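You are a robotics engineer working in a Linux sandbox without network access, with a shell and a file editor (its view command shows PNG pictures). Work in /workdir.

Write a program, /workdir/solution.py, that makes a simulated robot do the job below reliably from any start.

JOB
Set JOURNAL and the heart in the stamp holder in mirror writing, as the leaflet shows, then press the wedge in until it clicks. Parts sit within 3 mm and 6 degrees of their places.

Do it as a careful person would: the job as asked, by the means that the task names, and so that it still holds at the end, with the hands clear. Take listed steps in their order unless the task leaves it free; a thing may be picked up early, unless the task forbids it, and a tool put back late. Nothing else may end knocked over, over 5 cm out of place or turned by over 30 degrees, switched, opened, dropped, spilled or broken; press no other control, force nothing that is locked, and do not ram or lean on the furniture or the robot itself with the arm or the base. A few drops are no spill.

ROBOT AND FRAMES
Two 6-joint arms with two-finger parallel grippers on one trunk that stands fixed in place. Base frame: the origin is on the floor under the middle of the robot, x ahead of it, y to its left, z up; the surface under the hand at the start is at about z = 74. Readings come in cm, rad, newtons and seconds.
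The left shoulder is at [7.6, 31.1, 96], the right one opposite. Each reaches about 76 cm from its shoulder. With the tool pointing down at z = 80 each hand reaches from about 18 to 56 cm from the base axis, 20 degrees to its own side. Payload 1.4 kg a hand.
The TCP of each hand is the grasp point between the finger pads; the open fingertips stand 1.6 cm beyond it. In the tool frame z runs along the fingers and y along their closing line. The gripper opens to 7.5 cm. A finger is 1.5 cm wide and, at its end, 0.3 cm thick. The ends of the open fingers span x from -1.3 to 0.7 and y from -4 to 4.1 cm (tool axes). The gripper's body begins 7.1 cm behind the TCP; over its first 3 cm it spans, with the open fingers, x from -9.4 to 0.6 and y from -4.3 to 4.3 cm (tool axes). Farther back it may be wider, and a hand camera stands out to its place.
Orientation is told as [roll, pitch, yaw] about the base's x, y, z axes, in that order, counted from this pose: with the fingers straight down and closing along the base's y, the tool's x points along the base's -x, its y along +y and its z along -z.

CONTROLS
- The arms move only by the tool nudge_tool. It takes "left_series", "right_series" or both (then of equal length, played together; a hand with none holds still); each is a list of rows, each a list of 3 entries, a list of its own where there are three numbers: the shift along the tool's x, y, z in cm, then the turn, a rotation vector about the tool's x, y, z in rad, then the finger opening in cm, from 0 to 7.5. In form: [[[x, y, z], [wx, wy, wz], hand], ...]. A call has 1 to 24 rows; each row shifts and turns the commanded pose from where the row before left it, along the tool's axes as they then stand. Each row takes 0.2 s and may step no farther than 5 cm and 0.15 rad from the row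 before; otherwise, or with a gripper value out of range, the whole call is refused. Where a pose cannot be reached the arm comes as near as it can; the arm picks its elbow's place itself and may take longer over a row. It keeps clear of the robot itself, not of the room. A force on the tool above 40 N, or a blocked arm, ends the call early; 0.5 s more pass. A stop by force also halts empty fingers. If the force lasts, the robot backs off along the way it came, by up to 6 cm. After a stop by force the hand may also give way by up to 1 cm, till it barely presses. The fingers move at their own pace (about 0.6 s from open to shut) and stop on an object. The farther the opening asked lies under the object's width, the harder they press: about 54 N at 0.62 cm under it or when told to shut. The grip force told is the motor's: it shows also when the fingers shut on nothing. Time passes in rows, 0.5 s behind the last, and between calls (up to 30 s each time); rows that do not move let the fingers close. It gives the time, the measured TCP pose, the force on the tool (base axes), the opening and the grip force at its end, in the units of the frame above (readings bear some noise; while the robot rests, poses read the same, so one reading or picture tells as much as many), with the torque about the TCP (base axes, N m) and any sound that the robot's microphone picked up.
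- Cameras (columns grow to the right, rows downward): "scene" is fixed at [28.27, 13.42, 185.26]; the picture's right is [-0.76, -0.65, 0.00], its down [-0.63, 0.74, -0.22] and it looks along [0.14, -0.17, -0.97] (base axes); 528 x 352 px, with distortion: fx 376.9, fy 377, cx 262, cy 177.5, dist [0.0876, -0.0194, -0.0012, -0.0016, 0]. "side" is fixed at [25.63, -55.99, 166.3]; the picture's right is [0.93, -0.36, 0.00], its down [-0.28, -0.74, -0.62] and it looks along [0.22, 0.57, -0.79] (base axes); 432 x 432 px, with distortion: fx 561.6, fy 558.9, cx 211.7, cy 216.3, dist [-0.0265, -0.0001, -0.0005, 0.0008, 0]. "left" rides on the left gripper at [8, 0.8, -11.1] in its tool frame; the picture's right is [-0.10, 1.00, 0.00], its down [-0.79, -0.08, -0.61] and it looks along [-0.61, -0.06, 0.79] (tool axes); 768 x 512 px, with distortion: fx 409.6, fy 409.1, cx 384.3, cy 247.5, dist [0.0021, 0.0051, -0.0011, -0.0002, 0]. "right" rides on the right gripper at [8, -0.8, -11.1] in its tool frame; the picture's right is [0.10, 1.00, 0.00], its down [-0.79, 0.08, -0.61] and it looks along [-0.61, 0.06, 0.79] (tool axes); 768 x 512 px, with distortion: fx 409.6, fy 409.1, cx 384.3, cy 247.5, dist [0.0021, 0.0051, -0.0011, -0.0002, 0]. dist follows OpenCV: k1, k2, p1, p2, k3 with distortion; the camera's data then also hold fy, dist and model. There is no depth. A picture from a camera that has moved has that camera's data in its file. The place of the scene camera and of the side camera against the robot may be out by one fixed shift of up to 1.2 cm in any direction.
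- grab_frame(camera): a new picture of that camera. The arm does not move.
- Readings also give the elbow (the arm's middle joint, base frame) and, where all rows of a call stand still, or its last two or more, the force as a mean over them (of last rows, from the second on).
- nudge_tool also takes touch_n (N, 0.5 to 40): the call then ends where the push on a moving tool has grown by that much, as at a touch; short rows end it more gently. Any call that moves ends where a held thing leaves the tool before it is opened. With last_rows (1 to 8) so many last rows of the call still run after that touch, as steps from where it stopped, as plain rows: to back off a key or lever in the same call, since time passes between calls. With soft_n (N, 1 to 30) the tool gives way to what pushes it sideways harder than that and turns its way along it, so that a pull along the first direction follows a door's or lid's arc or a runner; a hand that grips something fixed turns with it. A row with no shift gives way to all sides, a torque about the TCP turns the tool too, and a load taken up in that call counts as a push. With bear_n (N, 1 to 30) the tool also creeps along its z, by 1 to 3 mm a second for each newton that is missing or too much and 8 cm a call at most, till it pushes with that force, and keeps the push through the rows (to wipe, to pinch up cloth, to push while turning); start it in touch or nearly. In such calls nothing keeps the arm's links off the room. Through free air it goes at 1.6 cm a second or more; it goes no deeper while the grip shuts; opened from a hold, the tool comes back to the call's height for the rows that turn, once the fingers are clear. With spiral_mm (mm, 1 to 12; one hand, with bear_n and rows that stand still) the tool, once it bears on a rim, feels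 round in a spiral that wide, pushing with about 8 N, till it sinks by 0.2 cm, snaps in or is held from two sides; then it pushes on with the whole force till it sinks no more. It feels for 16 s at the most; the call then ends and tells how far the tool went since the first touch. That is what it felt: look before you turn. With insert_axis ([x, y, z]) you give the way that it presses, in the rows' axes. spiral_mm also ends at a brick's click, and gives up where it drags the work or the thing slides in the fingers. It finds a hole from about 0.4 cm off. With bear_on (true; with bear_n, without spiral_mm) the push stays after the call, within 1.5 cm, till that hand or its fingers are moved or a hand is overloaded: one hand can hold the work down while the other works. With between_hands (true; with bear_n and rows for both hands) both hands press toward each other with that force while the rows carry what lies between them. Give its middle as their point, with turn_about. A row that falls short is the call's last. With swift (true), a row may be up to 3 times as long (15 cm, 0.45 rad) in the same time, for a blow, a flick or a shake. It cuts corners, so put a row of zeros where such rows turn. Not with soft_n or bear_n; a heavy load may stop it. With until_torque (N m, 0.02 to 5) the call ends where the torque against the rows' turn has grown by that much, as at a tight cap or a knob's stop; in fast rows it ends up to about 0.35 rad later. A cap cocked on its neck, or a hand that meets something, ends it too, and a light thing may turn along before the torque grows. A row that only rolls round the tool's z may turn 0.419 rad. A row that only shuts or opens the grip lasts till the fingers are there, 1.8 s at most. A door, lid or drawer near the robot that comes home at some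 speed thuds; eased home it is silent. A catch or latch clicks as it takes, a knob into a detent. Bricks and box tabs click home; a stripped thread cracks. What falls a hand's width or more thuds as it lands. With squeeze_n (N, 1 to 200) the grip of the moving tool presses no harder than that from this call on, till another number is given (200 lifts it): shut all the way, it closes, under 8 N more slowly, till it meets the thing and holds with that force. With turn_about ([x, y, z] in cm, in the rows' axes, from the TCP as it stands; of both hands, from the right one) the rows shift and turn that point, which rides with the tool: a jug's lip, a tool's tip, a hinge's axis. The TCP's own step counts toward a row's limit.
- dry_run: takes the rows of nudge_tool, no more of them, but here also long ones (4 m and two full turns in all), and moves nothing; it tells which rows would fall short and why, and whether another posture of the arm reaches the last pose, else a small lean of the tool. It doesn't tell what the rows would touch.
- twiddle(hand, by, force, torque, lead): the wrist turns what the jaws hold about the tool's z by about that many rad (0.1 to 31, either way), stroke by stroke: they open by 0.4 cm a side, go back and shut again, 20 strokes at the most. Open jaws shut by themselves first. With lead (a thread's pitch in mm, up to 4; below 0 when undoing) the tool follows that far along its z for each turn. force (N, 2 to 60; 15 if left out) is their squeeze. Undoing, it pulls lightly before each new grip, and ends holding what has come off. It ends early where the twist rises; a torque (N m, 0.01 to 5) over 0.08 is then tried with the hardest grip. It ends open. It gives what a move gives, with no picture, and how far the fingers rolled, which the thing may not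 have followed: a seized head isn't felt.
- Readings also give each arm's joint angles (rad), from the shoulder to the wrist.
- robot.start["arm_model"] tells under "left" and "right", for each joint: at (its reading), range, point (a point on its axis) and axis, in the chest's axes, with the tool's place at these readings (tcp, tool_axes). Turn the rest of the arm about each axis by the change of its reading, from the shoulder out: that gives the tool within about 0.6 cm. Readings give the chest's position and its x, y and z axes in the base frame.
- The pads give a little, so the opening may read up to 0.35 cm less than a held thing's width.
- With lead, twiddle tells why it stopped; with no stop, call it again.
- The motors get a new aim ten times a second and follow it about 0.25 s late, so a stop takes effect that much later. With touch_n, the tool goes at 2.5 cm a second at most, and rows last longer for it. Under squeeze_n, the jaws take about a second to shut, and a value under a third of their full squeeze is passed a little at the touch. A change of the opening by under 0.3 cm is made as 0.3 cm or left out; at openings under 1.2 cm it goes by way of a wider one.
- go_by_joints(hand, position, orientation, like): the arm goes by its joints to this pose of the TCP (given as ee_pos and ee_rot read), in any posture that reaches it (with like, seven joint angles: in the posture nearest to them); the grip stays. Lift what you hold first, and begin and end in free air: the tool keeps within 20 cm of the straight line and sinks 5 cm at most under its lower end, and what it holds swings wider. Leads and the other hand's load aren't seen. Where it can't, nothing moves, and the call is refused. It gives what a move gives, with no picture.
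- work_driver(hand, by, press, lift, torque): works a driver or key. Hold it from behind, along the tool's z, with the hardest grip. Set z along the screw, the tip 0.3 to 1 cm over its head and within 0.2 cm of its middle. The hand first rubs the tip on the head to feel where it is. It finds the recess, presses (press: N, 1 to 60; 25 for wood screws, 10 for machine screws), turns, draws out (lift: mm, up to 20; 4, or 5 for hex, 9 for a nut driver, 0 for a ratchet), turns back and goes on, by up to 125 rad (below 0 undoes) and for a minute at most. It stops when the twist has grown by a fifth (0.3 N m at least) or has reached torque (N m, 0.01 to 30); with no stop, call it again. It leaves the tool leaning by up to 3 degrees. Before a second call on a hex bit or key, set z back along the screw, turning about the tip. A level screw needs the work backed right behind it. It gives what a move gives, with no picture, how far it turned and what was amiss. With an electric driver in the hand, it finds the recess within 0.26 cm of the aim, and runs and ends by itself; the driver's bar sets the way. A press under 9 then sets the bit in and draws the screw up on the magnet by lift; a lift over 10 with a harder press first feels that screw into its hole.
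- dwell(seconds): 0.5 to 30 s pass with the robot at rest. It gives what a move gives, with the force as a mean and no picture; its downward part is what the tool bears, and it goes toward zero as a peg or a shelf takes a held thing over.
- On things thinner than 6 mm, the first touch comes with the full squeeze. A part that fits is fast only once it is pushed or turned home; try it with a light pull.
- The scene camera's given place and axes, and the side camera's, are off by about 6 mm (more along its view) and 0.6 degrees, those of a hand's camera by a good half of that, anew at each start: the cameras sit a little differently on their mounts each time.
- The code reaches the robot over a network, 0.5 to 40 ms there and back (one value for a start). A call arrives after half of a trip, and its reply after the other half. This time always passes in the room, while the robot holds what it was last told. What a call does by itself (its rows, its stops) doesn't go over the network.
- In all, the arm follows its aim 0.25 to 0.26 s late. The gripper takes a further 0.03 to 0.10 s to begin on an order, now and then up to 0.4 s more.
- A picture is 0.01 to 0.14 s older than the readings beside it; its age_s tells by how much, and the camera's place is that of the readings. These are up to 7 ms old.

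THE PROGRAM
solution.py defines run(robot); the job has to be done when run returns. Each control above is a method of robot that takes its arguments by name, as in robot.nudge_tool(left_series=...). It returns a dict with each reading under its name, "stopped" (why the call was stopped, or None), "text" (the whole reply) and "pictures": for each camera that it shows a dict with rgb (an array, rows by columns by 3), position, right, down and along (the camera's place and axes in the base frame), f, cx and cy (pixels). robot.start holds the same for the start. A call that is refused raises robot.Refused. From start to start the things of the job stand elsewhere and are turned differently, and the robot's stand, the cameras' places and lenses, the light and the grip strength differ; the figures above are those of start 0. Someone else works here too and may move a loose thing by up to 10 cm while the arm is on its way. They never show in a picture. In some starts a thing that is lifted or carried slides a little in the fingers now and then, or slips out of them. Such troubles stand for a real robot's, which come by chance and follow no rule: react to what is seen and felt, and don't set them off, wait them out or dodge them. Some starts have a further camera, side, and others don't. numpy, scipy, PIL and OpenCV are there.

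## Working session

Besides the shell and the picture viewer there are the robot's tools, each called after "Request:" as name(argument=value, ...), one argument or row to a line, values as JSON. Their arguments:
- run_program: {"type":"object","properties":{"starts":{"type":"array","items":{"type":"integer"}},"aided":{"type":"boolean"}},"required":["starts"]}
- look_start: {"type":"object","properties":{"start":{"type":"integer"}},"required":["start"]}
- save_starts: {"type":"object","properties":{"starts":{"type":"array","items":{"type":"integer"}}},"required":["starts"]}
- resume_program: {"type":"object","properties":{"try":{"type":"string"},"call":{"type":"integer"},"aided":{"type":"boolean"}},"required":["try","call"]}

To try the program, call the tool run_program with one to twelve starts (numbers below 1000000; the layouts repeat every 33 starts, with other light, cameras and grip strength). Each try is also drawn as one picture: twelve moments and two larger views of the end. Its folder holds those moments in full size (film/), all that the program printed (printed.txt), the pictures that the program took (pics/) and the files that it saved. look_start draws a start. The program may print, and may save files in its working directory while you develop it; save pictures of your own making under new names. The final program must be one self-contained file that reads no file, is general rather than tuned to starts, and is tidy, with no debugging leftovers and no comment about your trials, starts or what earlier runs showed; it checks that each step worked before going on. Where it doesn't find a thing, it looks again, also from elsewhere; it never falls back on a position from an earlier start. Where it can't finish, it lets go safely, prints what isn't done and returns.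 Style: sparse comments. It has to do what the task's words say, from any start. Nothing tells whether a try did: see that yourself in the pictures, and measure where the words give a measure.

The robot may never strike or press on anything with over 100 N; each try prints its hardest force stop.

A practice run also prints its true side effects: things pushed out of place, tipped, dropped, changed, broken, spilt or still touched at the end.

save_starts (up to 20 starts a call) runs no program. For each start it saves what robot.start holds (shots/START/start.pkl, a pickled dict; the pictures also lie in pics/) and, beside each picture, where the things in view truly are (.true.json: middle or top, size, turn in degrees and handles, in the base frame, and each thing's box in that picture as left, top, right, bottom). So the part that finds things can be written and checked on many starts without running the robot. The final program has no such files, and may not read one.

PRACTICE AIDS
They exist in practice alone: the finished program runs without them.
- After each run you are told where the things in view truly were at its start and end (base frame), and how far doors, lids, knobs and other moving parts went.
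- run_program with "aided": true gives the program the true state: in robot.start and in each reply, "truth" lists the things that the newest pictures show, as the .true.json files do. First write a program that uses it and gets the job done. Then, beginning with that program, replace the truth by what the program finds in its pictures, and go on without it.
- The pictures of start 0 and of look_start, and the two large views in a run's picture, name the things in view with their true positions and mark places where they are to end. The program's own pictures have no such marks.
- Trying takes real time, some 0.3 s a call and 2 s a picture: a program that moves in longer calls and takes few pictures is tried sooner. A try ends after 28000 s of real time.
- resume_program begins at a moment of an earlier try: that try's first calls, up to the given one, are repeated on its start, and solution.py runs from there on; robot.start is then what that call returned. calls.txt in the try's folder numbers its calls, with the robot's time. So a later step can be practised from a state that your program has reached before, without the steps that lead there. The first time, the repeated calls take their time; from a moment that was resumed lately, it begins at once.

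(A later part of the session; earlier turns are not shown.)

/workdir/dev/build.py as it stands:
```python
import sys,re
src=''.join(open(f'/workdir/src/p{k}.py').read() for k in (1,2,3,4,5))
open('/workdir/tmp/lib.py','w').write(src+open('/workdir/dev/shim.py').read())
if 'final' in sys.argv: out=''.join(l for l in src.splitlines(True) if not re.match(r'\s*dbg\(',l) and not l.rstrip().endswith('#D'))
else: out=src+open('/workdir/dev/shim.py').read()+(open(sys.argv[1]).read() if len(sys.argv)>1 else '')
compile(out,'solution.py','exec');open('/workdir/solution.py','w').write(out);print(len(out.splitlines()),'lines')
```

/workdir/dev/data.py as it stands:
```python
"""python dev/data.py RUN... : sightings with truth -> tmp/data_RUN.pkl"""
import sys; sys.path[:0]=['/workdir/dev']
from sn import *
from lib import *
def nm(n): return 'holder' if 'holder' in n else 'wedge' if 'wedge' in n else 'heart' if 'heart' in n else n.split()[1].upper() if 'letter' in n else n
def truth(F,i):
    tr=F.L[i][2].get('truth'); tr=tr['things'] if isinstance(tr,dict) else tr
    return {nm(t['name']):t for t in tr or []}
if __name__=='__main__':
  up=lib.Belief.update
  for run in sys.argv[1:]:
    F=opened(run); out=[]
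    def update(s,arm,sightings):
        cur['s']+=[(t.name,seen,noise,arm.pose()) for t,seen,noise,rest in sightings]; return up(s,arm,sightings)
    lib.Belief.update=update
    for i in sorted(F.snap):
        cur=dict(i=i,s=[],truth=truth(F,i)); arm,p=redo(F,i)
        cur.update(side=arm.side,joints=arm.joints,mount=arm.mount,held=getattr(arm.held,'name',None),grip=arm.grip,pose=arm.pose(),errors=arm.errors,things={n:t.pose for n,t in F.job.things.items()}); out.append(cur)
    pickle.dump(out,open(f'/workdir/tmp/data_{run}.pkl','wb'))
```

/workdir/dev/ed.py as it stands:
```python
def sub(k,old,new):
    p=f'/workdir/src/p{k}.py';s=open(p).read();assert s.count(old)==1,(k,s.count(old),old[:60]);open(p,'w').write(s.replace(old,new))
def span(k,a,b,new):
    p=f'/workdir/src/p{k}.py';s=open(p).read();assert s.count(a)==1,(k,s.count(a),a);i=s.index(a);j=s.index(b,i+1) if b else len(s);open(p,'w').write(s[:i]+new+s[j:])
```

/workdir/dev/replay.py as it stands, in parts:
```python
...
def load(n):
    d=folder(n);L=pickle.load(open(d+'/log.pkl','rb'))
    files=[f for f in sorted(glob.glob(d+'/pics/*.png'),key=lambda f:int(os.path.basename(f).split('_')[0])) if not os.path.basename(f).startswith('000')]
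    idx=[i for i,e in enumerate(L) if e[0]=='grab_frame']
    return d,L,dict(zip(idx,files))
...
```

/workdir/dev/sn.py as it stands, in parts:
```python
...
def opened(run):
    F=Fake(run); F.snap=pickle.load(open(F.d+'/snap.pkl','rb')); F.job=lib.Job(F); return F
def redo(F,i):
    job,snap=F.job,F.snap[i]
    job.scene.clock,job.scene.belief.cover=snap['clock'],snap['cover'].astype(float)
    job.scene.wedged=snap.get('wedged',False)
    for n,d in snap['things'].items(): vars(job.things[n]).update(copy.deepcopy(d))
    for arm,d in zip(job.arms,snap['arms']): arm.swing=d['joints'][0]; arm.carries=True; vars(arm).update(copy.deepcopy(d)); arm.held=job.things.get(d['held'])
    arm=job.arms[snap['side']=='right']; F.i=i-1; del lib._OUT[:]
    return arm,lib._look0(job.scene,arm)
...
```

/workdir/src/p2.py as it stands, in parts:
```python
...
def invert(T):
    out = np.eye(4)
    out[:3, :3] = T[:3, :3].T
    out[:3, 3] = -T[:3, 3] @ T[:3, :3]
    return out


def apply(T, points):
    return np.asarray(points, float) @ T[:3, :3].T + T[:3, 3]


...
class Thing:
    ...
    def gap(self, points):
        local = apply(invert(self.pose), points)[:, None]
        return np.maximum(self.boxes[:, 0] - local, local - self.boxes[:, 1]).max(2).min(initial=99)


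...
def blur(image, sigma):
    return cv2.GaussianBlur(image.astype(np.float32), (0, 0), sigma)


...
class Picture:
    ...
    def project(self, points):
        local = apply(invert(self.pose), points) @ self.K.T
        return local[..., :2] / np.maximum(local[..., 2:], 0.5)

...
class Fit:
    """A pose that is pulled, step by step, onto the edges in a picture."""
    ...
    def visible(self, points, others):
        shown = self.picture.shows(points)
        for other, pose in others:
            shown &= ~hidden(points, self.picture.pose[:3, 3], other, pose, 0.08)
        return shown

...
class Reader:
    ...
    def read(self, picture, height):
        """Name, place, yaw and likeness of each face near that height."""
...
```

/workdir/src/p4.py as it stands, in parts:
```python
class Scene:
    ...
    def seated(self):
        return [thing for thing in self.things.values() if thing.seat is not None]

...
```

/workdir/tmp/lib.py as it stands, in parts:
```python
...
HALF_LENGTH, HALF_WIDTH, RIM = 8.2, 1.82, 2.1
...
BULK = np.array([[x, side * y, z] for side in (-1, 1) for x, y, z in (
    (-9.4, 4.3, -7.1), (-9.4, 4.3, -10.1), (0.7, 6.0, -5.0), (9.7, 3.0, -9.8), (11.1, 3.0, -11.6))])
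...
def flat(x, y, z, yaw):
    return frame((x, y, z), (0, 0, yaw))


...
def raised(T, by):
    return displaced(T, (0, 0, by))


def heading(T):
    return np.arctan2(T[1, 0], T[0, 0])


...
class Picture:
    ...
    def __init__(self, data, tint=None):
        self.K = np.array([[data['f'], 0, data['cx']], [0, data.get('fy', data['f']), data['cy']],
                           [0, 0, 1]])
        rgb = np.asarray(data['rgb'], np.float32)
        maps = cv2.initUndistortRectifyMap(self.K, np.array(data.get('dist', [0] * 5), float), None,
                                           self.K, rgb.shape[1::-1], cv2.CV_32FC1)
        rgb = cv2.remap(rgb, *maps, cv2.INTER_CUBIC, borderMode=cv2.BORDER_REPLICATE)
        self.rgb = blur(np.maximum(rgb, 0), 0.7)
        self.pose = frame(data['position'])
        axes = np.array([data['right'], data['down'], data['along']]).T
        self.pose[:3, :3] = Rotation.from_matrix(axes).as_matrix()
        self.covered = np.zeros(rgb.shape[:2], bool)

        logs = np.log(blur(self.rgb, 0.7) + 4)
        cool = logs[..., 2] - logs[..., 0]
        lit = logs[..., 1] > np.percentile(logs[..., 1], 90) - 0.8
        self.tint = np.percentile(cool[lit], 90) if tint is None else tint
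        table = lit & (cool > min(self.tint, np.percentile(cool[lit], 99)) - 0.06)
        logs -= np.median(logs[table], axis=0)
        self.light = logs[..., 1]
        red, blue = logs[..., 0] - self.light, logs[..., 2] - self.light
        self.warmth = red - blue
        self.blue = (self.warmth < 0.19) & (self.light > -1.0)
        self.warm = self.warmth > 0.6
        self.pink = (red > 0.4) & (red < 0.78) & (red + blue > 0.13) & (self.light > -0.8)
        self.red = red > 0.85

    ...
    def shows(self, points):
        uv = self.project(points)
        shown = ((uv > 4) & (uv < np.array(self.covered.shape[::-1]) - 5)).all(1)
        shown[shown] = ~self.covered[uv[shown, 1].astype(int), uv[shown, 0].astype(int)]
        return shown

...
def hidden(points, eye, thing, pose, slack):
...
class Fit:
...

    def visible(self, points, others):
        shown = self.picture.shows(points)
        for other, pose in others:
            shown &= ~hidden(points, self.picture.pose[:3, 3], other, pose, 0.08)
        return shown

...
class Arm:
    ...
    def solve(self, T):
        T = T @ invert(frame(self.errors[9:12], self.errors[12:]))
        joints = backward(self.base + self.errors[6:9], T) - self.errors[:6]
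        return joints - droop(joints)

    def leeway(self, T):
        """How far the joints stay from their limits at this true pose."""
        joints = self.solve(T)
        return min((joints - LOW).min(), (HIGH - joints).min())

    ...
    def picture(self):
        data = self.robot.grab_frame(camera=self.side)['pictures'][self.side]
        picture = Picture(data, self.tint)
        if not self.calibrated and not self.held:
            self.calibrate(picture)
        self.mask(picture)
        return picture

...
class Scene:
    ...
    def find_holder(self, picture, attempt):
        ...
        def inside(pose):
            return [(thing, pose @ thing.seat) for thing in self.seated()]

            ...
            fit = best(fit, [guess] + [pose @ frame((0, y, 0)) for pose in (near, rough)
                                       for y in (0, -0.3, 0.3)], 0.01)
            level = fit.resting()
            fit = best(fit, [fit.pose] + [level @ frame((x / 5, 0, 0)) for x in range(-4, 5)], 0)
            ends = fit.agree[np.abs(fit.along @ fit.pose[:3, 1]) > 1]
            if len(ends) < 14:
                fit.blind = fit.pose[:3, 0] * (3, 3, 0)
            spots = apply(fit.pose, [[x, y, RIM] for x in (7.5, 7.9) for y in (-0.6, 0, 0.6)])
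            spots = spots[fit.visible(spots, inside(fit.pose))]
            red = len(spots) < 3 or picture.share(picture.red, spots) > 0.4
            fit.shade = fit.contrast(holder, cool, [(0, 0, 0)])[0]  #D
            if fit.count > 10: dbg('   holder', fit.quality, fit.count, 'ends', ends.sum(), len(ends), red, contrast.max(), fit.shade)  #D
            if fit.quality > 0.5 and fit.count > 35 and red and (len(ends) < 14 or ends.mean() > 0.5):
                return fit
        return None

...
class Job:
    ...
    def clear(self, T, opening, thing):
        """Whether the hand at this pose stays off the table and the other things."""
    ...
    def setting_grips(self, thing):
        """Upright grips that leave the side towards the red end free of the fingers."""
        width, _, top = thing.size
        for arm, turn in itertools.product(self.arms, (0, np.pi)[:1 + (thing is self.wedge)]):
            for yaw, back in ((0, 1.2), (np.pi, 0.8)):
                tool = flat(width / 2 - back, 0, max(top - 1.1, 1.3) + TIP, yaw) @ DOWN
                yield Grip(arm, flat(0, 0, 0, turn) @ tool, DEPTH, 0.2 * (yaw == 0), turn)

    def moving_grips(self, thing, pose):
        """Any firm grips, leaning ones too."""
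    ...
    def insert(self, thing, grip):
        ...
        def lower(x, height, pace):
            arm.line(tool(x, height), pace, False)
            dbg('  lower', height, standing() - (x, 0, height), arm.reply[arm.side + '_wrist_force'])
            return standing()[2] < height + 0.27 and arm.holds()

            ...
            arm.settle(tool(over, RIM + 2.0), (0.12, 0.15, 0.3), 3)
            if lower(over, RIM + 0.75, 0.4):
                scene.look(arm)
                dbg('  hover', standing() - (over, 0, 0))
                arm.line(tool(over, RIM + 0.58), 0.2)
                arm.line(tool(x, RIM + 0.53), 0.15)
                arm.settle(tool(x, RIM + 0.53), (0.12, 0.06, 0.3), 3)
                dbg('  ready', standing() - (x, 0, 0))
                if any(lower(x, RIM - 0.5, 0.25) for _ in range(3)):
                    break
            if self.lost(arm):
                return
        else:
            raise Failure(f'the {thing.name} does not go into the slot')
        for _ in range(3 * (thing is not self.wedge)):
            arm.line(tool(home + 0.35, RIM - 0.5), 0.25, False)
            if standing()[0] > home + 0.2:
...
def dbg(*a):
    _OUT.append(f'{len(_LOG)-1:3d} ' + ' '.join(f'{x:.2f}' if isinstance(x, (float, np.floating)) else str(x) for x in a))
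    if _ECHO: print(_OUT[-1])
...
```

```bash
cd /workdir; ls runs | tr '\n' ' '; du -sh runs; df -h . | tail -1; cat > tmp/red.py <<'E'
import sys; sys.path[:0]=['/workdir/dev','/workdir/tmp']
from sn import *
import re
for r in sys.argv[1:]:
    F=opened(r); L=open(F.d+'/dbg.txt').read().split('\n')
    idx=sorted({int(l[:3]) for l in L if '   holder ' in l})
    out={0:[],1:[]}
    for i in idx[::max(1,len(idx)//9)]:
        if i not in F.snap: continue
        arm,p=redo(F,i); h=F.job.holder
        if h.pose is None: continue
        pose=h.pose
        fit=lib.Fit(p,pose,np.eye(6)); ins=[(t,pose@t.seat) for t in F.job.scene.seated()]
        def val(pts):
            s=lib.apply(pose,pts); s=s[fit.visible(s,ins)]
            if len(s)<3: return np.nan
            uv=p.project(s).astype(int); 
            return np.median(RED[uv[:,1],uv[:,0]])
        logs=np.log(lib.blur(p.rgb,.7)+4); RED=logs[...,0]-logs[...,1]
        base=np.median((RED)[p.blue&(p.light>-.3)&(p.warmth<.06)]); RED=RED-base
        a=val([[x,y,2.1] for x in(7.5,7.9) for y in(-.6,0,.6)]); b=val([[x,y,2.1] for x in(-7.5,-7.9) for y in(-.6,0,.6)]); c=val([[x,y,2.1] for x in(7,7.5,7.9) for y in(-1.45,1.45)])
        out[arm.side=='right'].append(f'{a:.2f}/{b:.2f}/{c:.2f}')
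    print(r,'L',' '.join(out[0])); print(r,'R',' '.join(out[1]),flush=True)
E
timeout 550 python tmp/red.py 033_start84 033_start82 033_start83 033_start86 033_start89 033_start90 033_start92 033_start93 033_start95 033_start96 033_start97 2>&1 | tail -30
```

```text
002_start1 004_start0 005_start23 006_start23 007_start23 007_start29 007_start8 008_start7 009_start7 010_start8 011_start8 012_start8 013_start8 014_start8 015_start1 015_start23 015_start29 015_start7 016_start0 016_start14 016_start15 016_start19 016_start2 016_start24 016_start25 016_start6 017_start10 017_start11 017_start12 017_start13 017_start14 017_start19 017_start2 017_start24 017_start3 017_start4 017_start5 017_start9 018_start24 019_start24 020_start24 021_start13 022_start10 022_start13 022_start16 022_start17 022_start18 022_start20 022_start24 022_start5 023_start39 023_start5 023_start54 023_start55 023_start59 023_start60 023_start61 023_start63 023_start64 023_start65 024_start0 025_start64 026_start64 027_start64 028_start66 028_start67 028_start68 028_start69 028_start70 028_start73 028_start74 028_start75 028_start77 028_start78 029_start74 030_start67 030_start74 030_start80 030_start81 030_start85 030_start87 030_start88 030_start91 031_start80 032_start80 033_start82 033_start83 033_start84 033_start86 033_start89 033_start90 033_start92 033_start93 033_start94 033_start95 033_start96 033_start97 3.8G	runs
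/dev/vda        252G  5.3G   76G   7% /
033_start84 L 1.24/0.35/0.46 1.30/nan/0.48 1.31/0.41/0.50 0.56/nan/0.46 nan/0.40/0.49 0.55/nan/0.48
033_start84 R 0.85/0.41/0.35 0.84/0.40/0.35 0.86/0.40/0.35 0.85/0.41/0.34 0.81/0.41/0.34
033_start82 L 1.02/0.41/0.39 nan/nan/nan nan/0.41/0.37 nan/0.42/0.40 nan/0.42/0.37 nan/0.46/0.48
033_start82 R 1.18/0.44/0.41 1.24/0.46/0.46 1.04/0.41/0.43 nan/0.41/nan nan/0.43/nan
033_start83 L 1.25/nan/0.46 1.10/0.40/nan nan/0.41/0.40 0.53/nan/0.40 1.20/0.44/0.45
033_start83 R 1.05/0.43/0.41 nan/0.41/nan 1.04/0.42/0.41 1.01/0.43/0.40
033_start86 L 0.88/nan/0.37 1.19/0.45/0.45 nan/nan/0.35 nan/nan/nan
033_start86 R nan/0.37/0.48 1.20/0.47/0.45 nan/0.47/0.41 nan/0.47/nan 1.10/0.48/0.43 nan/0.34/nan
033_start89 L 0.47/nan/0.33 nan/0.37/nan 0.61/nan/0.44 nan/0.41/0.42 nan/0.41/0.42 1.23/0.45/0.46 nan/0.40/0.41
033_start89 R 0.98/0.45/0.40 nan/0.45/nan nan/nan/nan nan/0.41/nan
033_start90 L 0.96/nan/0.38 nan/nan/nan nan/nan/nan 0.58/0.41/0.38
033_start90 R nan/0.40/0.49 1.04/0.40/0.41 nan/0.39/nan 1.11/nan/0.39 1.04/0.40/0.41 nan/nan/nan
033_start92 L nan/nan/nan nan/nan/nan nan/nan/0.38 nan/0.41/0.37
033_start92 R 1.13/0.47/0.46 1.04/nan/0.36 nan/nan/0.36 1.06/nan/0.37 1.05/0.40/0.41
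033_start93 L 1.22/nan/0.45 nan/nan/nan 0.55/nan/0.42 0.53/nan/0.41 0.52/0.39/0.39 nan/0.46/0.47
033_start93 R 0.91/0.45/0.40 0.92/0.48/0.38 nan/0.48/nan 0.92/nan/0.37 1.18/nan/0.44
033_start95 L 1.24/nan/0.46 nan/nan/nan 0.57/nan/0.45 nan/0.39/nan 0.57/nan/0.43 nan/nan/0.40
033_start95 R 1.21/0.44/0.45 0.99/0.39/0.39 1.02/0.40/0.39 nan/nan/nan
033_start96 L nan/nan/0.44 nan/nan/nan nan/nan/nan nan/0.42/0.39 nan/0.46/0.48
033_start96 R 0.89/0.46/0.37 1.05/0.38/0.41 nan/0.37/nan 1.20/0.44/0.44 nan/nan/nan
033_start97 L nan/0.37/nan nan/0.36/nan 1.20/0.43/0.45 0.55/nan/0.40 nan/0.40/0.38 nan/0.46/0.47
033_start97 R 1.20/nan/0.44 0.97/nan/0.39 1.23/0.45/0.45 1.06/nan/0.37 1.22/nan/0.38
```

```bash
cd /workdir; grep -n "PICK" runs/033_start90/dbg.txt | tail -5; awk '/PICK heart/{f=1} f' runs/033_start90/dbg.txt | grep -v like | cut -c1-210 | head -120
```

```text
303:231 PICK A left [40.95  7.96 74.  ] -2.10 tilt 0.00 span 1.80 at [-0.41  0.    3.09]
334:256 PICK L left [52.23 21.3  74.41] -1.77 tilt 0.00 span 1.80 at [-0.47  0.    3.09]
359:278 PICK heart right [ 55.38 -27.21  74.38] -2.03 tilt 0.20 span 1.52 at [-0.   -0.3   2.76]
374:294 PICK heart right [41.21 -9.86 74.  ] -1.58 tilt 0.00 span 1.80 at [-0.04  0.    3.09]
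400:315 PICK wedge right [ 53.   -32.06  74.39] 1.10 tilt 0.00 span 1.80 at [ 0.1  -0.    2.99]
278 PICK heart right [ 55.38 -27.21  74.38] -2.03 tilt 0.20 span 1.52 at [-0.   -0.3   2.76]
281    wedge 2.44 [ 52.88 -32.23  74.32]
281  look right he0.9 S1.0 we0.9  w [-0.01  0.01 -0.02]
285  at grip [-0.12  0.09 -0.11]
286  shut 1.43 [-0.14  0.09 -0.13]
287   hand heart 0.65 34 [0.08 0.   0.02 0.   0.02 0.  ]
287    wedge 2.26 [ 52.95 -31.91  74.37]
287  look right we0.8  w [-0.02 -0.05 -0.03]
287 PUT heart [ 41. -10.  74.] -1.57
289   hand heart 0.71 34 [-0.03 -0.    0.01  0.   -0.02 -0.  ]
289  look right   w [0. 0. 0.]
294    wedge 2.39 [ 52.99 -31.87  74.51]
294  look right he1.0 we0.8  w [ 0.01 -0.01  0.  ]
294 PICK heart right [41.21 -9.86 74.  ] -1.58 tilt 0.00 span 1.80 at [-0.04  0.    3.09]
296    holder 0.74 133 ends 20 22 True 56.94 56.01
296  look right ho0.7 he0.9 J@6.40,0.03 O@4.95,0.04 U@3.30,0.06 R@1.65,0.01 w [-0.01  0.03  0.  ]
298  at grip [-0.01  0.06  0.11]
299  shut 1.69 [-0.02  0.06  0.11]
300   hand heart 0.65 34 [-0.09 -0.01 -0.08  0.    0.02  0.  ]
300    holder 0.77 102 ends 27 28 True 49.97 39.06
300  look right ho0.8 J@6.35,-0.00 w [ 0.01 -0.    0.  ]
302   hand heart 0.36 33 [ 0.01  0.04 -0.    0.    0.    0.  ]
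302    holder 0.93 121 ends 43 43 True 62.83 58.97
302  look right ho0.9 J@6.39,-0.00 O@4.95,0.01 w [0.   0.   0.02]
302 INSERT heart [ 3.5  -0.15  4.62] 0.06
304   lower 2.85 [0.03 0.07 0.  ] [-0.8, 0.3, 0.7]
305   hand heart 0.41 34 [ 0.01 -0.01 -0.   -0.    0.    0.  ]
305    holder 0.95 59 ends 0 0 True 56.18 55.64
305  look right ho0.9 N@-0.02,0.01 A@-1.72,0.03 w [ 0.   -0.01  0.02]
305   hover [0.03 0.12 2.8 ]
307   ready [0.07 0.03 2.61]
308   lower 1.60 [ 0.06 -0.01  0.12] [-2.7, -4.6, 1.8]
310   slid [ 0.36 -0.05  1.6 ] [0.8, 0.9, 1.3]
311   lower 1.05 [-0.02 -0.07  0.07] [-0.9, 0.8, 3.5]
315    holder 0.78 104 ends 22 23 True 62.37 64.89
315  look right ho0.8 A@-1.62,0.07 L@-3.14,0.02 heart@-4.65,-0.02 w [-0.01 -0.    0.01]
315 PICK wedge right [ 53.   -32.06  74.39] 1.10 tilt 0.00 span 1.80 at [ 0.1  -0.    2.99]
317    holder 0.80 81 ends 3 3 True 29.64 26.73
317    wedge 2.63 [ 53.04 -32.14  74.27]
317  look right ho0.8 T0.7 we0.9  w [-0.01  0.01 -0.01]
321  at grip [ 0.03  0.09 -0.07]
322  shut 1.65 [ 0.08  0.1  -0.  ]
323   hand wedge 0.29 42 [-0.04  0.    0.04 -0.   -0.04 -0.  ]
323  look right T0.9  w [-0.   -0.01 -0.01]
325   hand wedge 0.31 42 [-0.05 -0.02  0.01 -0.   -0.03 -0.  ]
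325    holder 0.77 108 ends 32 37 True 64.28 58.05
325  look right ho0.8 J@6.41,-0.00 O@4.90,0.02 w [-0.   -0.    0.01]
325 INSERT wedge [3.56 0.02 4.65] 0.07
328   lower 2.85 [ 0.2  -0.05 -0.08] [-2.6, -3.9, 1.0]
329   hand wedge 0.17 42 [-0.04 -0.01  0.   -0.   -0.02 -0.  ]
329    holder 0.85 59 ends 0 0 True 55.60 55.68
329  look right ho0.8 A@-1.75,0.07 L@-3.25,0.02 heart@-4.75,-0.02 w [-0.   -0.01  0.01]
329   hover [ 0.2  -0.02  2.75]
332   ready [0.11 0.03 2.54]
333   lower 1.60 [-0.05  0.03  0.73] [-0.7, -1.2, 3.9]
334   lower 1.60 [-0.09  0.05  0.74] [0.4, 2.0, 4.9]
335   lower 1.60 [-0.1   0.07  0.72] [0.5, 0.2, 4.4]
337   hand wedge 0.45 42 [-0.02 -0.03  0.   -0.   -0.01  0.  ]
337    holder 0.91 98 ends 35 37 True 60.93 58.52
337  look right ho0.9 J@6.35,0.05 O@4.91,0.00 w [-0.  0. -0.]
337 INSERT wedge [ 3.54 -0.01  4.84] 0.07
339   lower 2.85 [ 0.12 -0.02  0.03] [-0.1, -0.7, -0.7]
340   hand wedge 0.07 41 [-0.    0.02 -0.    0.    0.    0.  ]
340    holder 0.84 58 ends 0 0 True 55.33 55.60
340  look right ho0.8 A@-1.77,0.07 L@-3.27,0.02 w [-0.   -0.01  0.01]
340   hover [0.12 0.05 2.83]
343   ready [ 0.08 -0.01  2.7 ]
344   lower 1.60 [ 0.1  -0.02  0.71] [1.5, 0.8, 4.1]
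345   lower 1.60 [-0.14  0.06  0.69] [0.1, 1.6, 4.5]
346   lower 1.60 [-0.13  0.07  0.72] [-0.1, -0.2, 3.0]
348   hand wedge 0.33 42 [-0.02 -0.03  0.   -0.   -0.01 -0.  ]
348    holder 0.87 100 ends 32 37 True 60.21 59.52
348  look right ho0.9 J@6.36,-0.00 O@4.92,0.02 w [-0.  0. -0.]
348 INSERT wedge [ 3.66 -0.16  4.77] 0.07
350   lower 2.85 [ 0.04 -0.12 -0.1 ] [-2.1, -3.8, 0.6]
351   hand wedge 0.19 42 [ 0.   -0.02 -0.   -0.    0.   -0.  ]
351    holder 0.88 57 ends 0 0 True 55.57 55.42
351  look right ho0.9 A@-1.68,0.03 L@-3.18,-0.02 heart@-4.74,0.01 w [-0.   -0.01  0.  ]
351   hover [ 0.03 -0.07  2.73]
353   ready [-0.09 -0.06  2.48]
354   lower 1.60 [-0.09 -0.01  0.71] [0.4, 2.3, 3.6]
355   lower 1.60 [-0.09 -0.01  0.7 ] [-0.3, -0.8, 3.9]
356   lower 1.60 [-0.1  -0.01  0.71] [0.3, 2.3, 4.8]
358   hand wedge 0.47 43 [-0.01 -0.03  0.   -0.   -0.01  0.  ]
358    holder 0.85 97 ends 30 37 True 59.12 59.52
358  look right ho0.8 J@6.36,0.05 O@4.91,0.00 w [-0.    0.   -0.01]
358 INSERT wedge [ 3.59 -0.06  4.83] 0.07
360   lower 2.85 [-0.07  0.05  0.13] [0.4, 0.7, 0.8]
361   hand wedge 0.15 41 [ 0.    0.02 -0.    0.    0.    0.  ]
361    holder 0.81 54 ends 0 0 True 56.61 56.75
361  look right ho0.8 A@-1.75,-0.01 L@-3.25,0.02 w [ 0. -0.  0.]
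361   hover [-0.07  0.07  2.95]
364   ready [-0.08  0.01  2.59]
365   lower 1.60 [-0.09 -0.02  0.69] [-3.9, -4.6, 3.7]
366   lower 1.60 [-0.07 -0.03  0.71] [-1.6, -1.0, 4.1]
367   lower 1.60 [-0.09 -0.02  0.72] [-1.0, 0.4, 4.3]
369   hand wedge 0.52 42 [-0.02 -0.03  0.   -0.   -0.01  0.  ]
369    holder 0.87 99 ends 30 37 True 60.09 58.34
369  look right ho0.9 J@6.35,-0.01 O@4.91,0.02 heart@-5.14,0.07 w [-0.   -0.   -0.01]
369 INSERT wedge [3.66 0.12 4.89] 0.07
371   lower 2.85 [ 0.08 -0.1  -0.1 ] [0.2, 0.9, 0.2]
372   hand wedge 0.16 43 [-0.05 -0.03  0.   -0.   -0.02 -0.  ]
372    holder 0.84 62 ends 6 7 True 56.15 54.95
372  look right ho0.8 L@-3.26,0.02 w [-0.  0.  0.]
372   hover [ 0.09 -0.15  2.71]
374   ready [-0.13  0.03  2.57]
375   lower 1.60 [-0.08  0.05  0.68] [-1.5, -3.2, 6.5]
376   lower 1.60 [-0.08  0.05  0.68] [0.3, 1.3, 6.2]
377   lower 1.60 [-0.08  0.04  0.71] [1.0, 2.7, 4.6]
377 PUT wedge [37.  6. 74.] 2.36
379   hand wedge 0.28 43 [-0.1   0.    0.01 -0.   -0.05 -0.  ]
379    holder 0.81 137 ends 9 9 True 59.14 35.93
379  look right ho0.8 U@3.34,-0.02 R@1.71,0.01 N@0.07,-0.03 A@-1.55,0.00 L@-3.12,-0.03 heart@-4.88,0.00 w [ 0.01 -0.01 -0.  ]
385    holder 0.68 155 ends 6 7 False 67.34 67.76
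385    wedge 2.50 [37.06  6.19 74.22]
385  look right we1.0  w [0. 0. 0.]
```

```bash
cd /workdir; python dev/sn.py 3 3 033_start90:315:280,130,500,330 033_start90:329:280,80,500,280 033_start90:340 033_start90:351 033_start90:361 033_start90:372 2>&1 | grep hand; cat tmp/w.py; python - <<'E'
import sys; sys.path[:0]=['/workdir/dev','/workdir/tmp']
from sn import *
from data import truth
F=opened('033_start90')
for i in (305,315,325,329,337,340,348,351,358,361,372,379):
    T=truth(F,i)
    if 'holder' in T:
        H=lib.invert(T['holder']); print(i,{n:np.round((H@p)[:3,3],2).tolist() for n,p in T.items() if n in('A','L','heart','wedge')})
E
```

```text
329   hand wedge 0.17 42 [-0.04 -0.01  0.   -0.   -0.02 -0.  ]
340   hand wedge 0.07 41 [-0.    0.02 -0.    0.    0.    0.  ]
351   hand wedge 0.19 42 [ 0.   -0.02 -0.   -0.    0.   -0.  ]
361   hand wedge 0.15 41 [ 0.    0.02 -0.    0.    0.    0.  ]
372   hand wedge 0.16 43 [-0.05 -0.03  0.   -0.   -0.02 -0.  ]
import pickle, numpy as np,sys
for r in sys.argv[1:]:
  L=pickle.load(open(r+'/log.pkl','rb')); out=[]
  for i,l in enumerate(L):
    tr=l[2].get('truth')
    if l[0]=='grab_frame' and tr:
        tr=tr['things'] if isinstance(tr,dict) else tr
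        d={t['name']:t for t in tr}
        w,h=d.get('locking wedge'),d.get('stamp holder')
        if w and h and np.linalg.norm(np.subtract(w['centre'],h['centre'])[:2])<8:
            a=np.radians(h['yaw']); v=np.subtract(w['centre'],h['centre'])
            out.append(f"{i}: x{v[0]*np.cos(a)+v[1]*np.sin(a):.2f} z{w['centre'][2]} t{w['tilt']}")
  print(r[9:],' | '.join(out))Traceback (most recent call last):
  File "<stdin>", line 8, in <module>
  File "/workdir/tmp/lib.py", line 108, in invert
    out[:3, :3] = T[:3, :3].T
                  ~^^^^^^^^
KeyError: (slice(None, 3, None), slice(None, 3, None))
```

View /workdir/tmp/a.png

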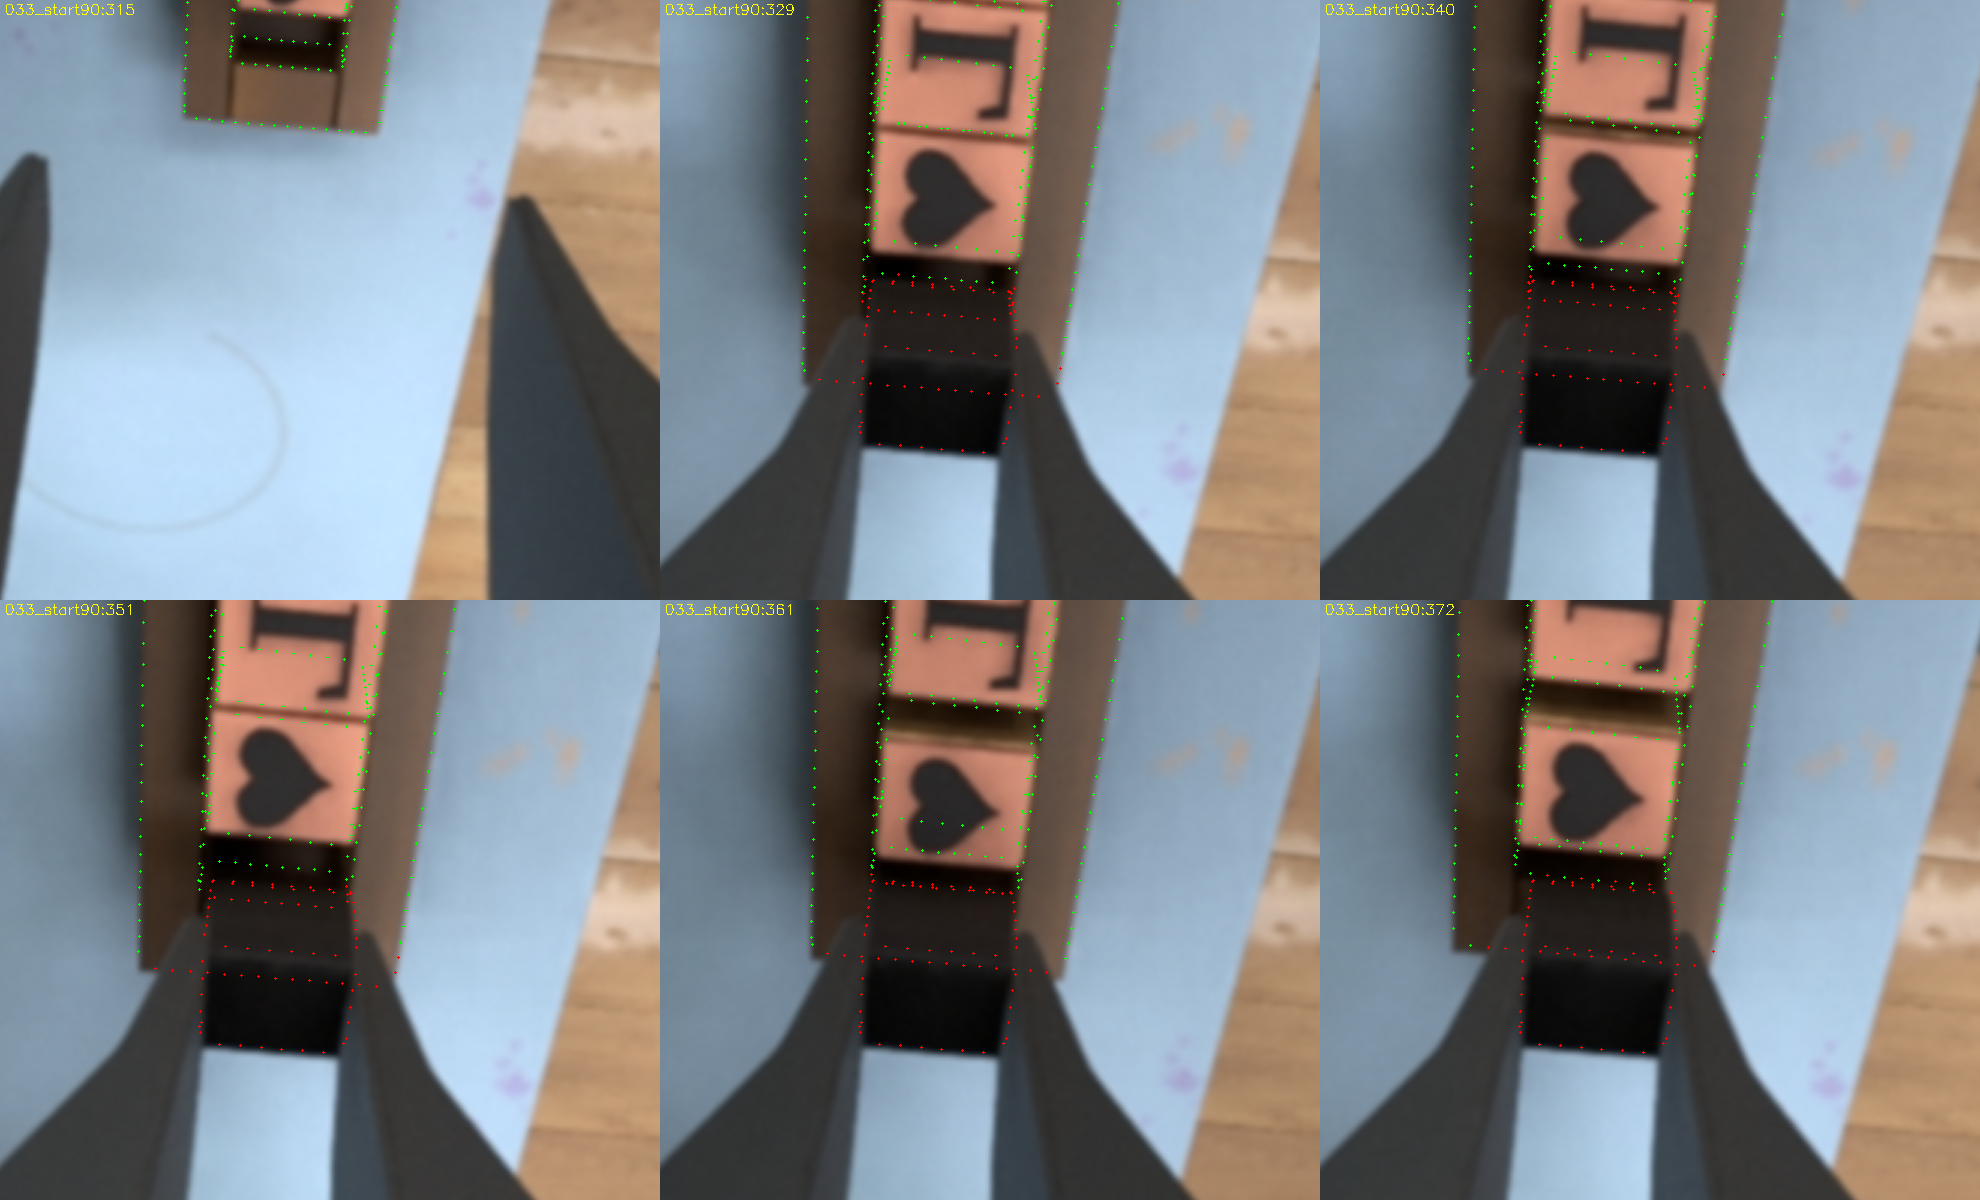

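```bash
cd /workdir; cat tmp/hv.py; python - <<'E' 2>&1 | tail -30
import sys; sys.path[:0]=['/workdir/dev','/workdir/tmp']
import pickle,numpy as np
L=pickle.load(open('runs/033_start90/log.pkl','rb'))
for i,l in enumerate(L):
    tr=l[2].get('truth')
    if i>300 and l[0]=='grab_frame' and tr:
        tr=tr['things'] if isinstance(tr,dict) else tr
        d={t['name']:t for t in tr}; h=d.get('stamp holder')
        if not h: continue
        a=np.radians(h['yaw']); R=np.array([[np.cos(a),np.sin(a)],[-np.sin(a),np.cos(a)]])
        s=''
        for n,t in d.items():
            if 'wedge' in n or 'heart' in n or n.endswith(' L block') or ' L' in n:
                s+=f" | {n[:12]} {np.round(R@np.subtract(t['centre'],h['centre'])[:2],2)} z{t['centre'][2]} t{t.get('tilt')} y{t['yaw']-h['yaw']:.0f}"
        print(i,h['centre'],h['yaw'],h.get('tilt'),s)
E
```

```text
import sys; sys.path[:0]=['/workdir/dev']
from sn import *
from data import truth
from lib import *
import re
for run in sys.argv[1:]:
    d,L,_=load(run); F=type('F',(),{'L':L}); out=[]; name=None; H=None
    for l in open(d+'/dbg.txt'):
        if 'INSERT' in l: name=l.split()[2]
        if 'PICK' in l: side=l.split()[3][0]
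        if 'hover' in l:
            i=int(l.split()[0]); t=truth(F,i); snap=pickle.load(open(d+'/snap.pkl','rb')) if not out else snap
            # belief after the look = snapshot of the next look is later; use the printed offset
            v=np.array(re.search(r'\[(.*)\]',l).group(1).split(),float)
            if name not in t or 'holder' not in t: continue
            H=flat(*t['holder']['centre'][:2],74,np.radians(t['holder']['yaw']))
            seats=[x['seat'][0,3]-WIDTHS.get(n,1.4)/2 for n,x in snap[i]['things'].items() if x['seat'] is not None]
            w=WIDTHS.get(name,1.4); front=min([7.0]+seats); over=max(front-w/2-0.9,(front-7)/2)
            if name=='wedge': over=min(front-1.3,(7-sum(WIDTHS[n] for n in LINE)-7)/2-0.6)
            p=apply(invert(H),t[name]['centre']); p[2]=t[name]['foot_top_z'][0]-74
            e=p-(v+(over,0,0)); out.append(e); print(run[4:],name,side,'true-belief',e,'tilt',t[name]['tilt'])
    print('   mean',np.mean(out,0),'sd',np.std(out,0))
302 [30.1, -0.1, 75.0] -90.0 0  | heart block [ 3.4 -0.1] z79.7 t1 y0 | locking wedg [32.1 22.9] z75.5 t0 y-27
305 [30.1, -0.1, 75.0] -90.0 0  | heart block [-5.4  0.1] z77.9 t1 y0 | locking wedg [32.1 22.9] z75.5 t0 y-27
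315 [30.0, -0.5, 75.0] -89.0 0  | heart block [-4.7   0.08] z76.2 t0 y0 | locking wedg [32.1  22.44] z75.5 t0 y-28
317 [30.0, -0.5, 75.0] -89.0 0  | heart block [-4.7   0.08] z76.2 t0 y0 | locking wedg [32.1  22.44] z75.5 t0 y-28
323 [30.0, -0.5, 75.0] -89.0 0  | heart block [-4.7   0.08] z76.2 t0 y0 | locking wedg [31.99 22.35] z75.5 t0 y-28
325 [30.0, -0.5, 75.0] -89.0 0  | heart block [-4.7   0.08] z76.2 t0 y0 | locking wedg [ 3.4  -0.06] z79.5 t0 y0
329 [30.0, -0.5, 75.0] -89.0 0  | heart block [-4.7   0.08] z76.2 t0 y0 | locking wedg [-6.7   0.02] z77.6 t1 y-1
337 [30.0, -0.8, 75.0] -89.0 0  | heart block [-4.8   0.08] z76.2 t0 y-1 | locking wedg [ 3.4  -0.06] z79.7 t1 y-1
340 [30.0, -0.8, 75.0] -89.0 0  | heart block [-4.8   0.08] z76.2 t0 y-1 | locking wedg [-6.8   0.12] z77.7 t1 y-1
348 [30.0, -1.0, 75.0] -89.0 0  | heart block [-4.6   0.08] z76.2 t0 y0 | locking wedg [ 3.5  -0.16] z79.7 t0 y-1
351 [30.0, -1.0, 75.0] -89.0 0  | heart block [-4.6   0.08] z76.2 t0 y0 | locking wedg [-6.9   0.02] z77.6 t1 y-1
358 [30.0, -1.1, 75.0] -90.0 0  | heart block [-5.  0.] z76.2 t0 y0 | locking wedg [ 3.5 -0. ] z79.7 t1 y0
361 [30.0, -1.1, 75.0] -90.0 0  | heart block [-5.  0.] z76.2 t0 y0 | locking wedg [-6.9  0. ] z77.8 t1 y0
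369 [30.0, -1.3, 75.0] -90.0 0  | heart block [-5.  0.] z76.2 t0 y0 | locking wedg [3.6 0.1] z79.8 t1 y0
372 [30.0, -1.3, 75.0] -90.0 0  | heart block [-5.  0.] z76.2 t0 y0 | locking wedg [-7.1 -0.2] z77.6 t1 y1
379 [30.0, -1.5, 75.0] -90.0 0  | heart block [-4.9  0. ] z76.2 t0 y0 | locking wedg [-7.1  6.9] z76.7 t1 y44
385 [30.0, -1.5, 75.0] -90.0 0  | heart block [-4.9  0. ] z76.2 t0 y0 | locking wedg [-7.5  7.1] z75.1 t0 y44
```

```bash
cd /workdir; python - <<'E'
import sys; sys.path[:0]=['dev']
from ed import *
sub(2,"self.red = red > 0.85","self.red = red > 0.7")
sub(2,'''    def visible(self, points, others):
        shown = self.picture.shows(points)
        for other, pose in others:
            shown &= ~hidden(points, self.picture.pose[:3, 3], other, pose, 0.08)''','''    def visible(self, points, others, slack=0.08):
        shown = self.picture.shows(points)
        for other, pose in others:
            shown &= ~hidden(points, self.picture.pose[:3, 3], other, pose, slack)''')
sub(4,"spots[fit.visible(spots, inside(fit.pose))]","spots[fit.visible(spots, inside(fit.pose), 0.35)]")
sub(5,'''                tool = flat(width / 2 - back, 0,''','''                back += 0.2 * (thing is self.wedge)
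                tool = flat(width / 2 - back, 0,''')
sub(5,"if any(lower(x, RIM - 0.5, 0.25) for _ in range(3)):","if any(lower(x - back, RIM - 0.5, 0.25) for back in (0, 0.2, 0.4)):")
E
python dev/build.py; python dev/plan.py 28; cat > tmp/p94.py <<'E'
import sys; sys.path[:0]=['/workdir/dev','/workdir/tmp']
from sn import *
from lib import *
F=opened('033_start94')
for i in (5,7,9,12,14,16): arm,p=redo(F,i)
job=F.job; h=job.holder
job.scene.overview=None
print(h.pose[:3,3],heading(h.pose),[a.errors for a in job.arms])
for g in job.moving_grips(h,h.pose):
    T=h.pose@g.tool; a=g.arm
    lw=[a.leeway(P) for P in (T,raised(T,2.5),T@job.STANDOFF)]
    if min(lw)>-0.25: print(a.side,np.round(g.tool[:3,3],1),round(np.arccos(-g.tool[2,2]),2),g.span,np.round(lw,2),job.clear(T,g.span+.7,h),np.round(a.solve(T),2), round(apply(T,BULK)[:,2].min(),2))
E
python tmp/p94.py 2>&1 | tail -30
```

```text
1718 lines
28 ho:r42e l l r r l l l r r 2s
[ 72.23 -24.05  73.99] -1.4781193778590425 [array([ 0.  ,  0.  ,  0.01,  0.05,  0.01, -0.02,  0.03, -0.01, -0.13,  0.01,  0.01,  0.01, -0.  ,  0.  , -0.  ]), array([-0.  ,  0.  , -0.01, -0.03,  0.  ,  0.  , -0.01, -0.  ,  0.28, -0.  ,  0.02,  0.01, -0.  ,  0.  ,  0.  ])]
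right [-7.6 -0.7  3. ] 0.74 1.1999999999999993 [-0.02 -0.07  0.54] True [ 0.22  1.43  0.48  0.51 -0.09  0.09] 77.7
right [ 7.6 -0.7  3. ] 0.74 1.1999999999999993 [-0.05 -0.1   0.54] True [-0.04  1.44  0.45  0.52  0.09 -0.1 ] 77.67
right [-7.6 -0.8  3. ] 0.8 1.1999999999999993 [0.26 0.24 0.71] False [ 0.22  1.31  0.76  0.29 -0.1   0.09] 76.82
right [ 7.6 -0.8  3. ] 0.8 1.1999999999999993 [0.25 0.23 0.7 ] False [-0.04  1.31  0.75  0.3   0.1  -0.1 ] 76.8
```

```bash
cd /workdir; cat >> tmp/p94.py <<'E'
for g in job.moving_grips(h,h.pose):
    T=h.pose@g.tool; a=g.arm
    if a.leeway(T)>0.1:
        b=apply(T,BULK); print(b[b[:,2]<77.5].round(1))
        for o in job.things.values():
            if o is not h and o.pose is not None: print('  ',o.name,o.pose[:3,3].round(1),round(o.gap(b[b[:,2]<77.5]),1))
E
python tmp/p94.py 2>&1 | tail -32; python - <<'E'
import sys; sys.path[:0]=['/workdir/dev','/workdir/tmp']
from plan import *
for k in range(33):
    T=truth(k); h=T['holder']; d=min(np.hypot(h[0,3]-6,h[1,3]-s*30) for s in(1,-1))
    if d>55: print(k,h[:2,3].round(1),round(np.degrees(heading(h))),round(d,1))
E
```

```text
right [-7.6 -0.8  3. ] 0.8 1.1999999999999993 [0.26 0.24 0.71] False [ 0.22  1.31  0.76  0.29 -0.1   0.09] 76.82
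right [ 7.6 -0.8  3. ] 0.8 1.1999999999999993 [0.25 0.23 0.7 ] False [-0.04  1.31  0.75  0.3   0.1  -0.1 ] 76.8
[[ 57.3 -20.8  76.8]
 [ 55.  -21.   77.1]
 [ 56.7 -14.9  76.8]
 [ 54.5 -15.1  77.1]]
   J [46.7  3.3 74.4] 14.0
   O [40.9  5.  74.4] 17.8
   R [ 52.3 -26.3  74.4] 3.6
   N [42.5 10.2 74.4] 19.8
   A [49.7 13.8 74.4] 24.9
   L [43.9 15.5 74.4] 24.9
   heart [ 47.7 -33.1  74.4] 9.3
   E [48.2  8.6 74.4] 19.4
   S [ 53.6 -31.7  74.4] 9.0
   T [ 54.9 -37.   74.4] 14.5
   wedge [ 49.  -38.4  74.4] 14.4
[[ 58.7 -36.   76.8]
 [ 56.4 -36.2  77. ]
 [ 58.1 -30.   76.8]
 [ 55.9 -30.2  77.1]]
   J [46.7  3.3 74.4] 28.2
   O [40.9  5.  74.4] 27.8
   R [ 52.3 -26.3  74.4] 3.9
   N [42.5 10.2 74.4] 33.4
   A [49.7 13.8 74.4] 39.1
   L [43.9 15.5 74.4] 39.0
   heart [ 47.7 -33.1  74.4] 6.9
   E [48.2  8.6 74.4] 33.5
   S [ 53.6 -31.7  74.4] 1.7
   T [ 54.9 -37.   74.4] 0.9
   wedge [ 49.  -38.4  74.4] 6.9
0 [67.7  3.2] -88 67.3
4 [56.4  2.2] -174 57.6
6 [62.4 -7.7] 57 60.6
7 [57.5  2.4] 104 58.4
11 [56.3 -3.6] -163 56.8
13 [63.8  0.1] -134 65.1
18 [52.8  1.1] -24 55.0
19 [55.6 -2.4] -167 56.8
20 [57.5  2.6] -148 58.3
21 [57.1 -0.3] 59 59.1
24 [68.2 -3.9] -98 67.5
25 [ 68.8 -27.1] 75 62.9
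26 [55.5 -4. ] 82 55.9
27 [60.5 -5.1] 70 59.9
28 [ 71.  -23.8] -85 65.3
30 [ 64.6 -17.6] 75 59.9
31 [58.4 -2.5] -86 59.2
```

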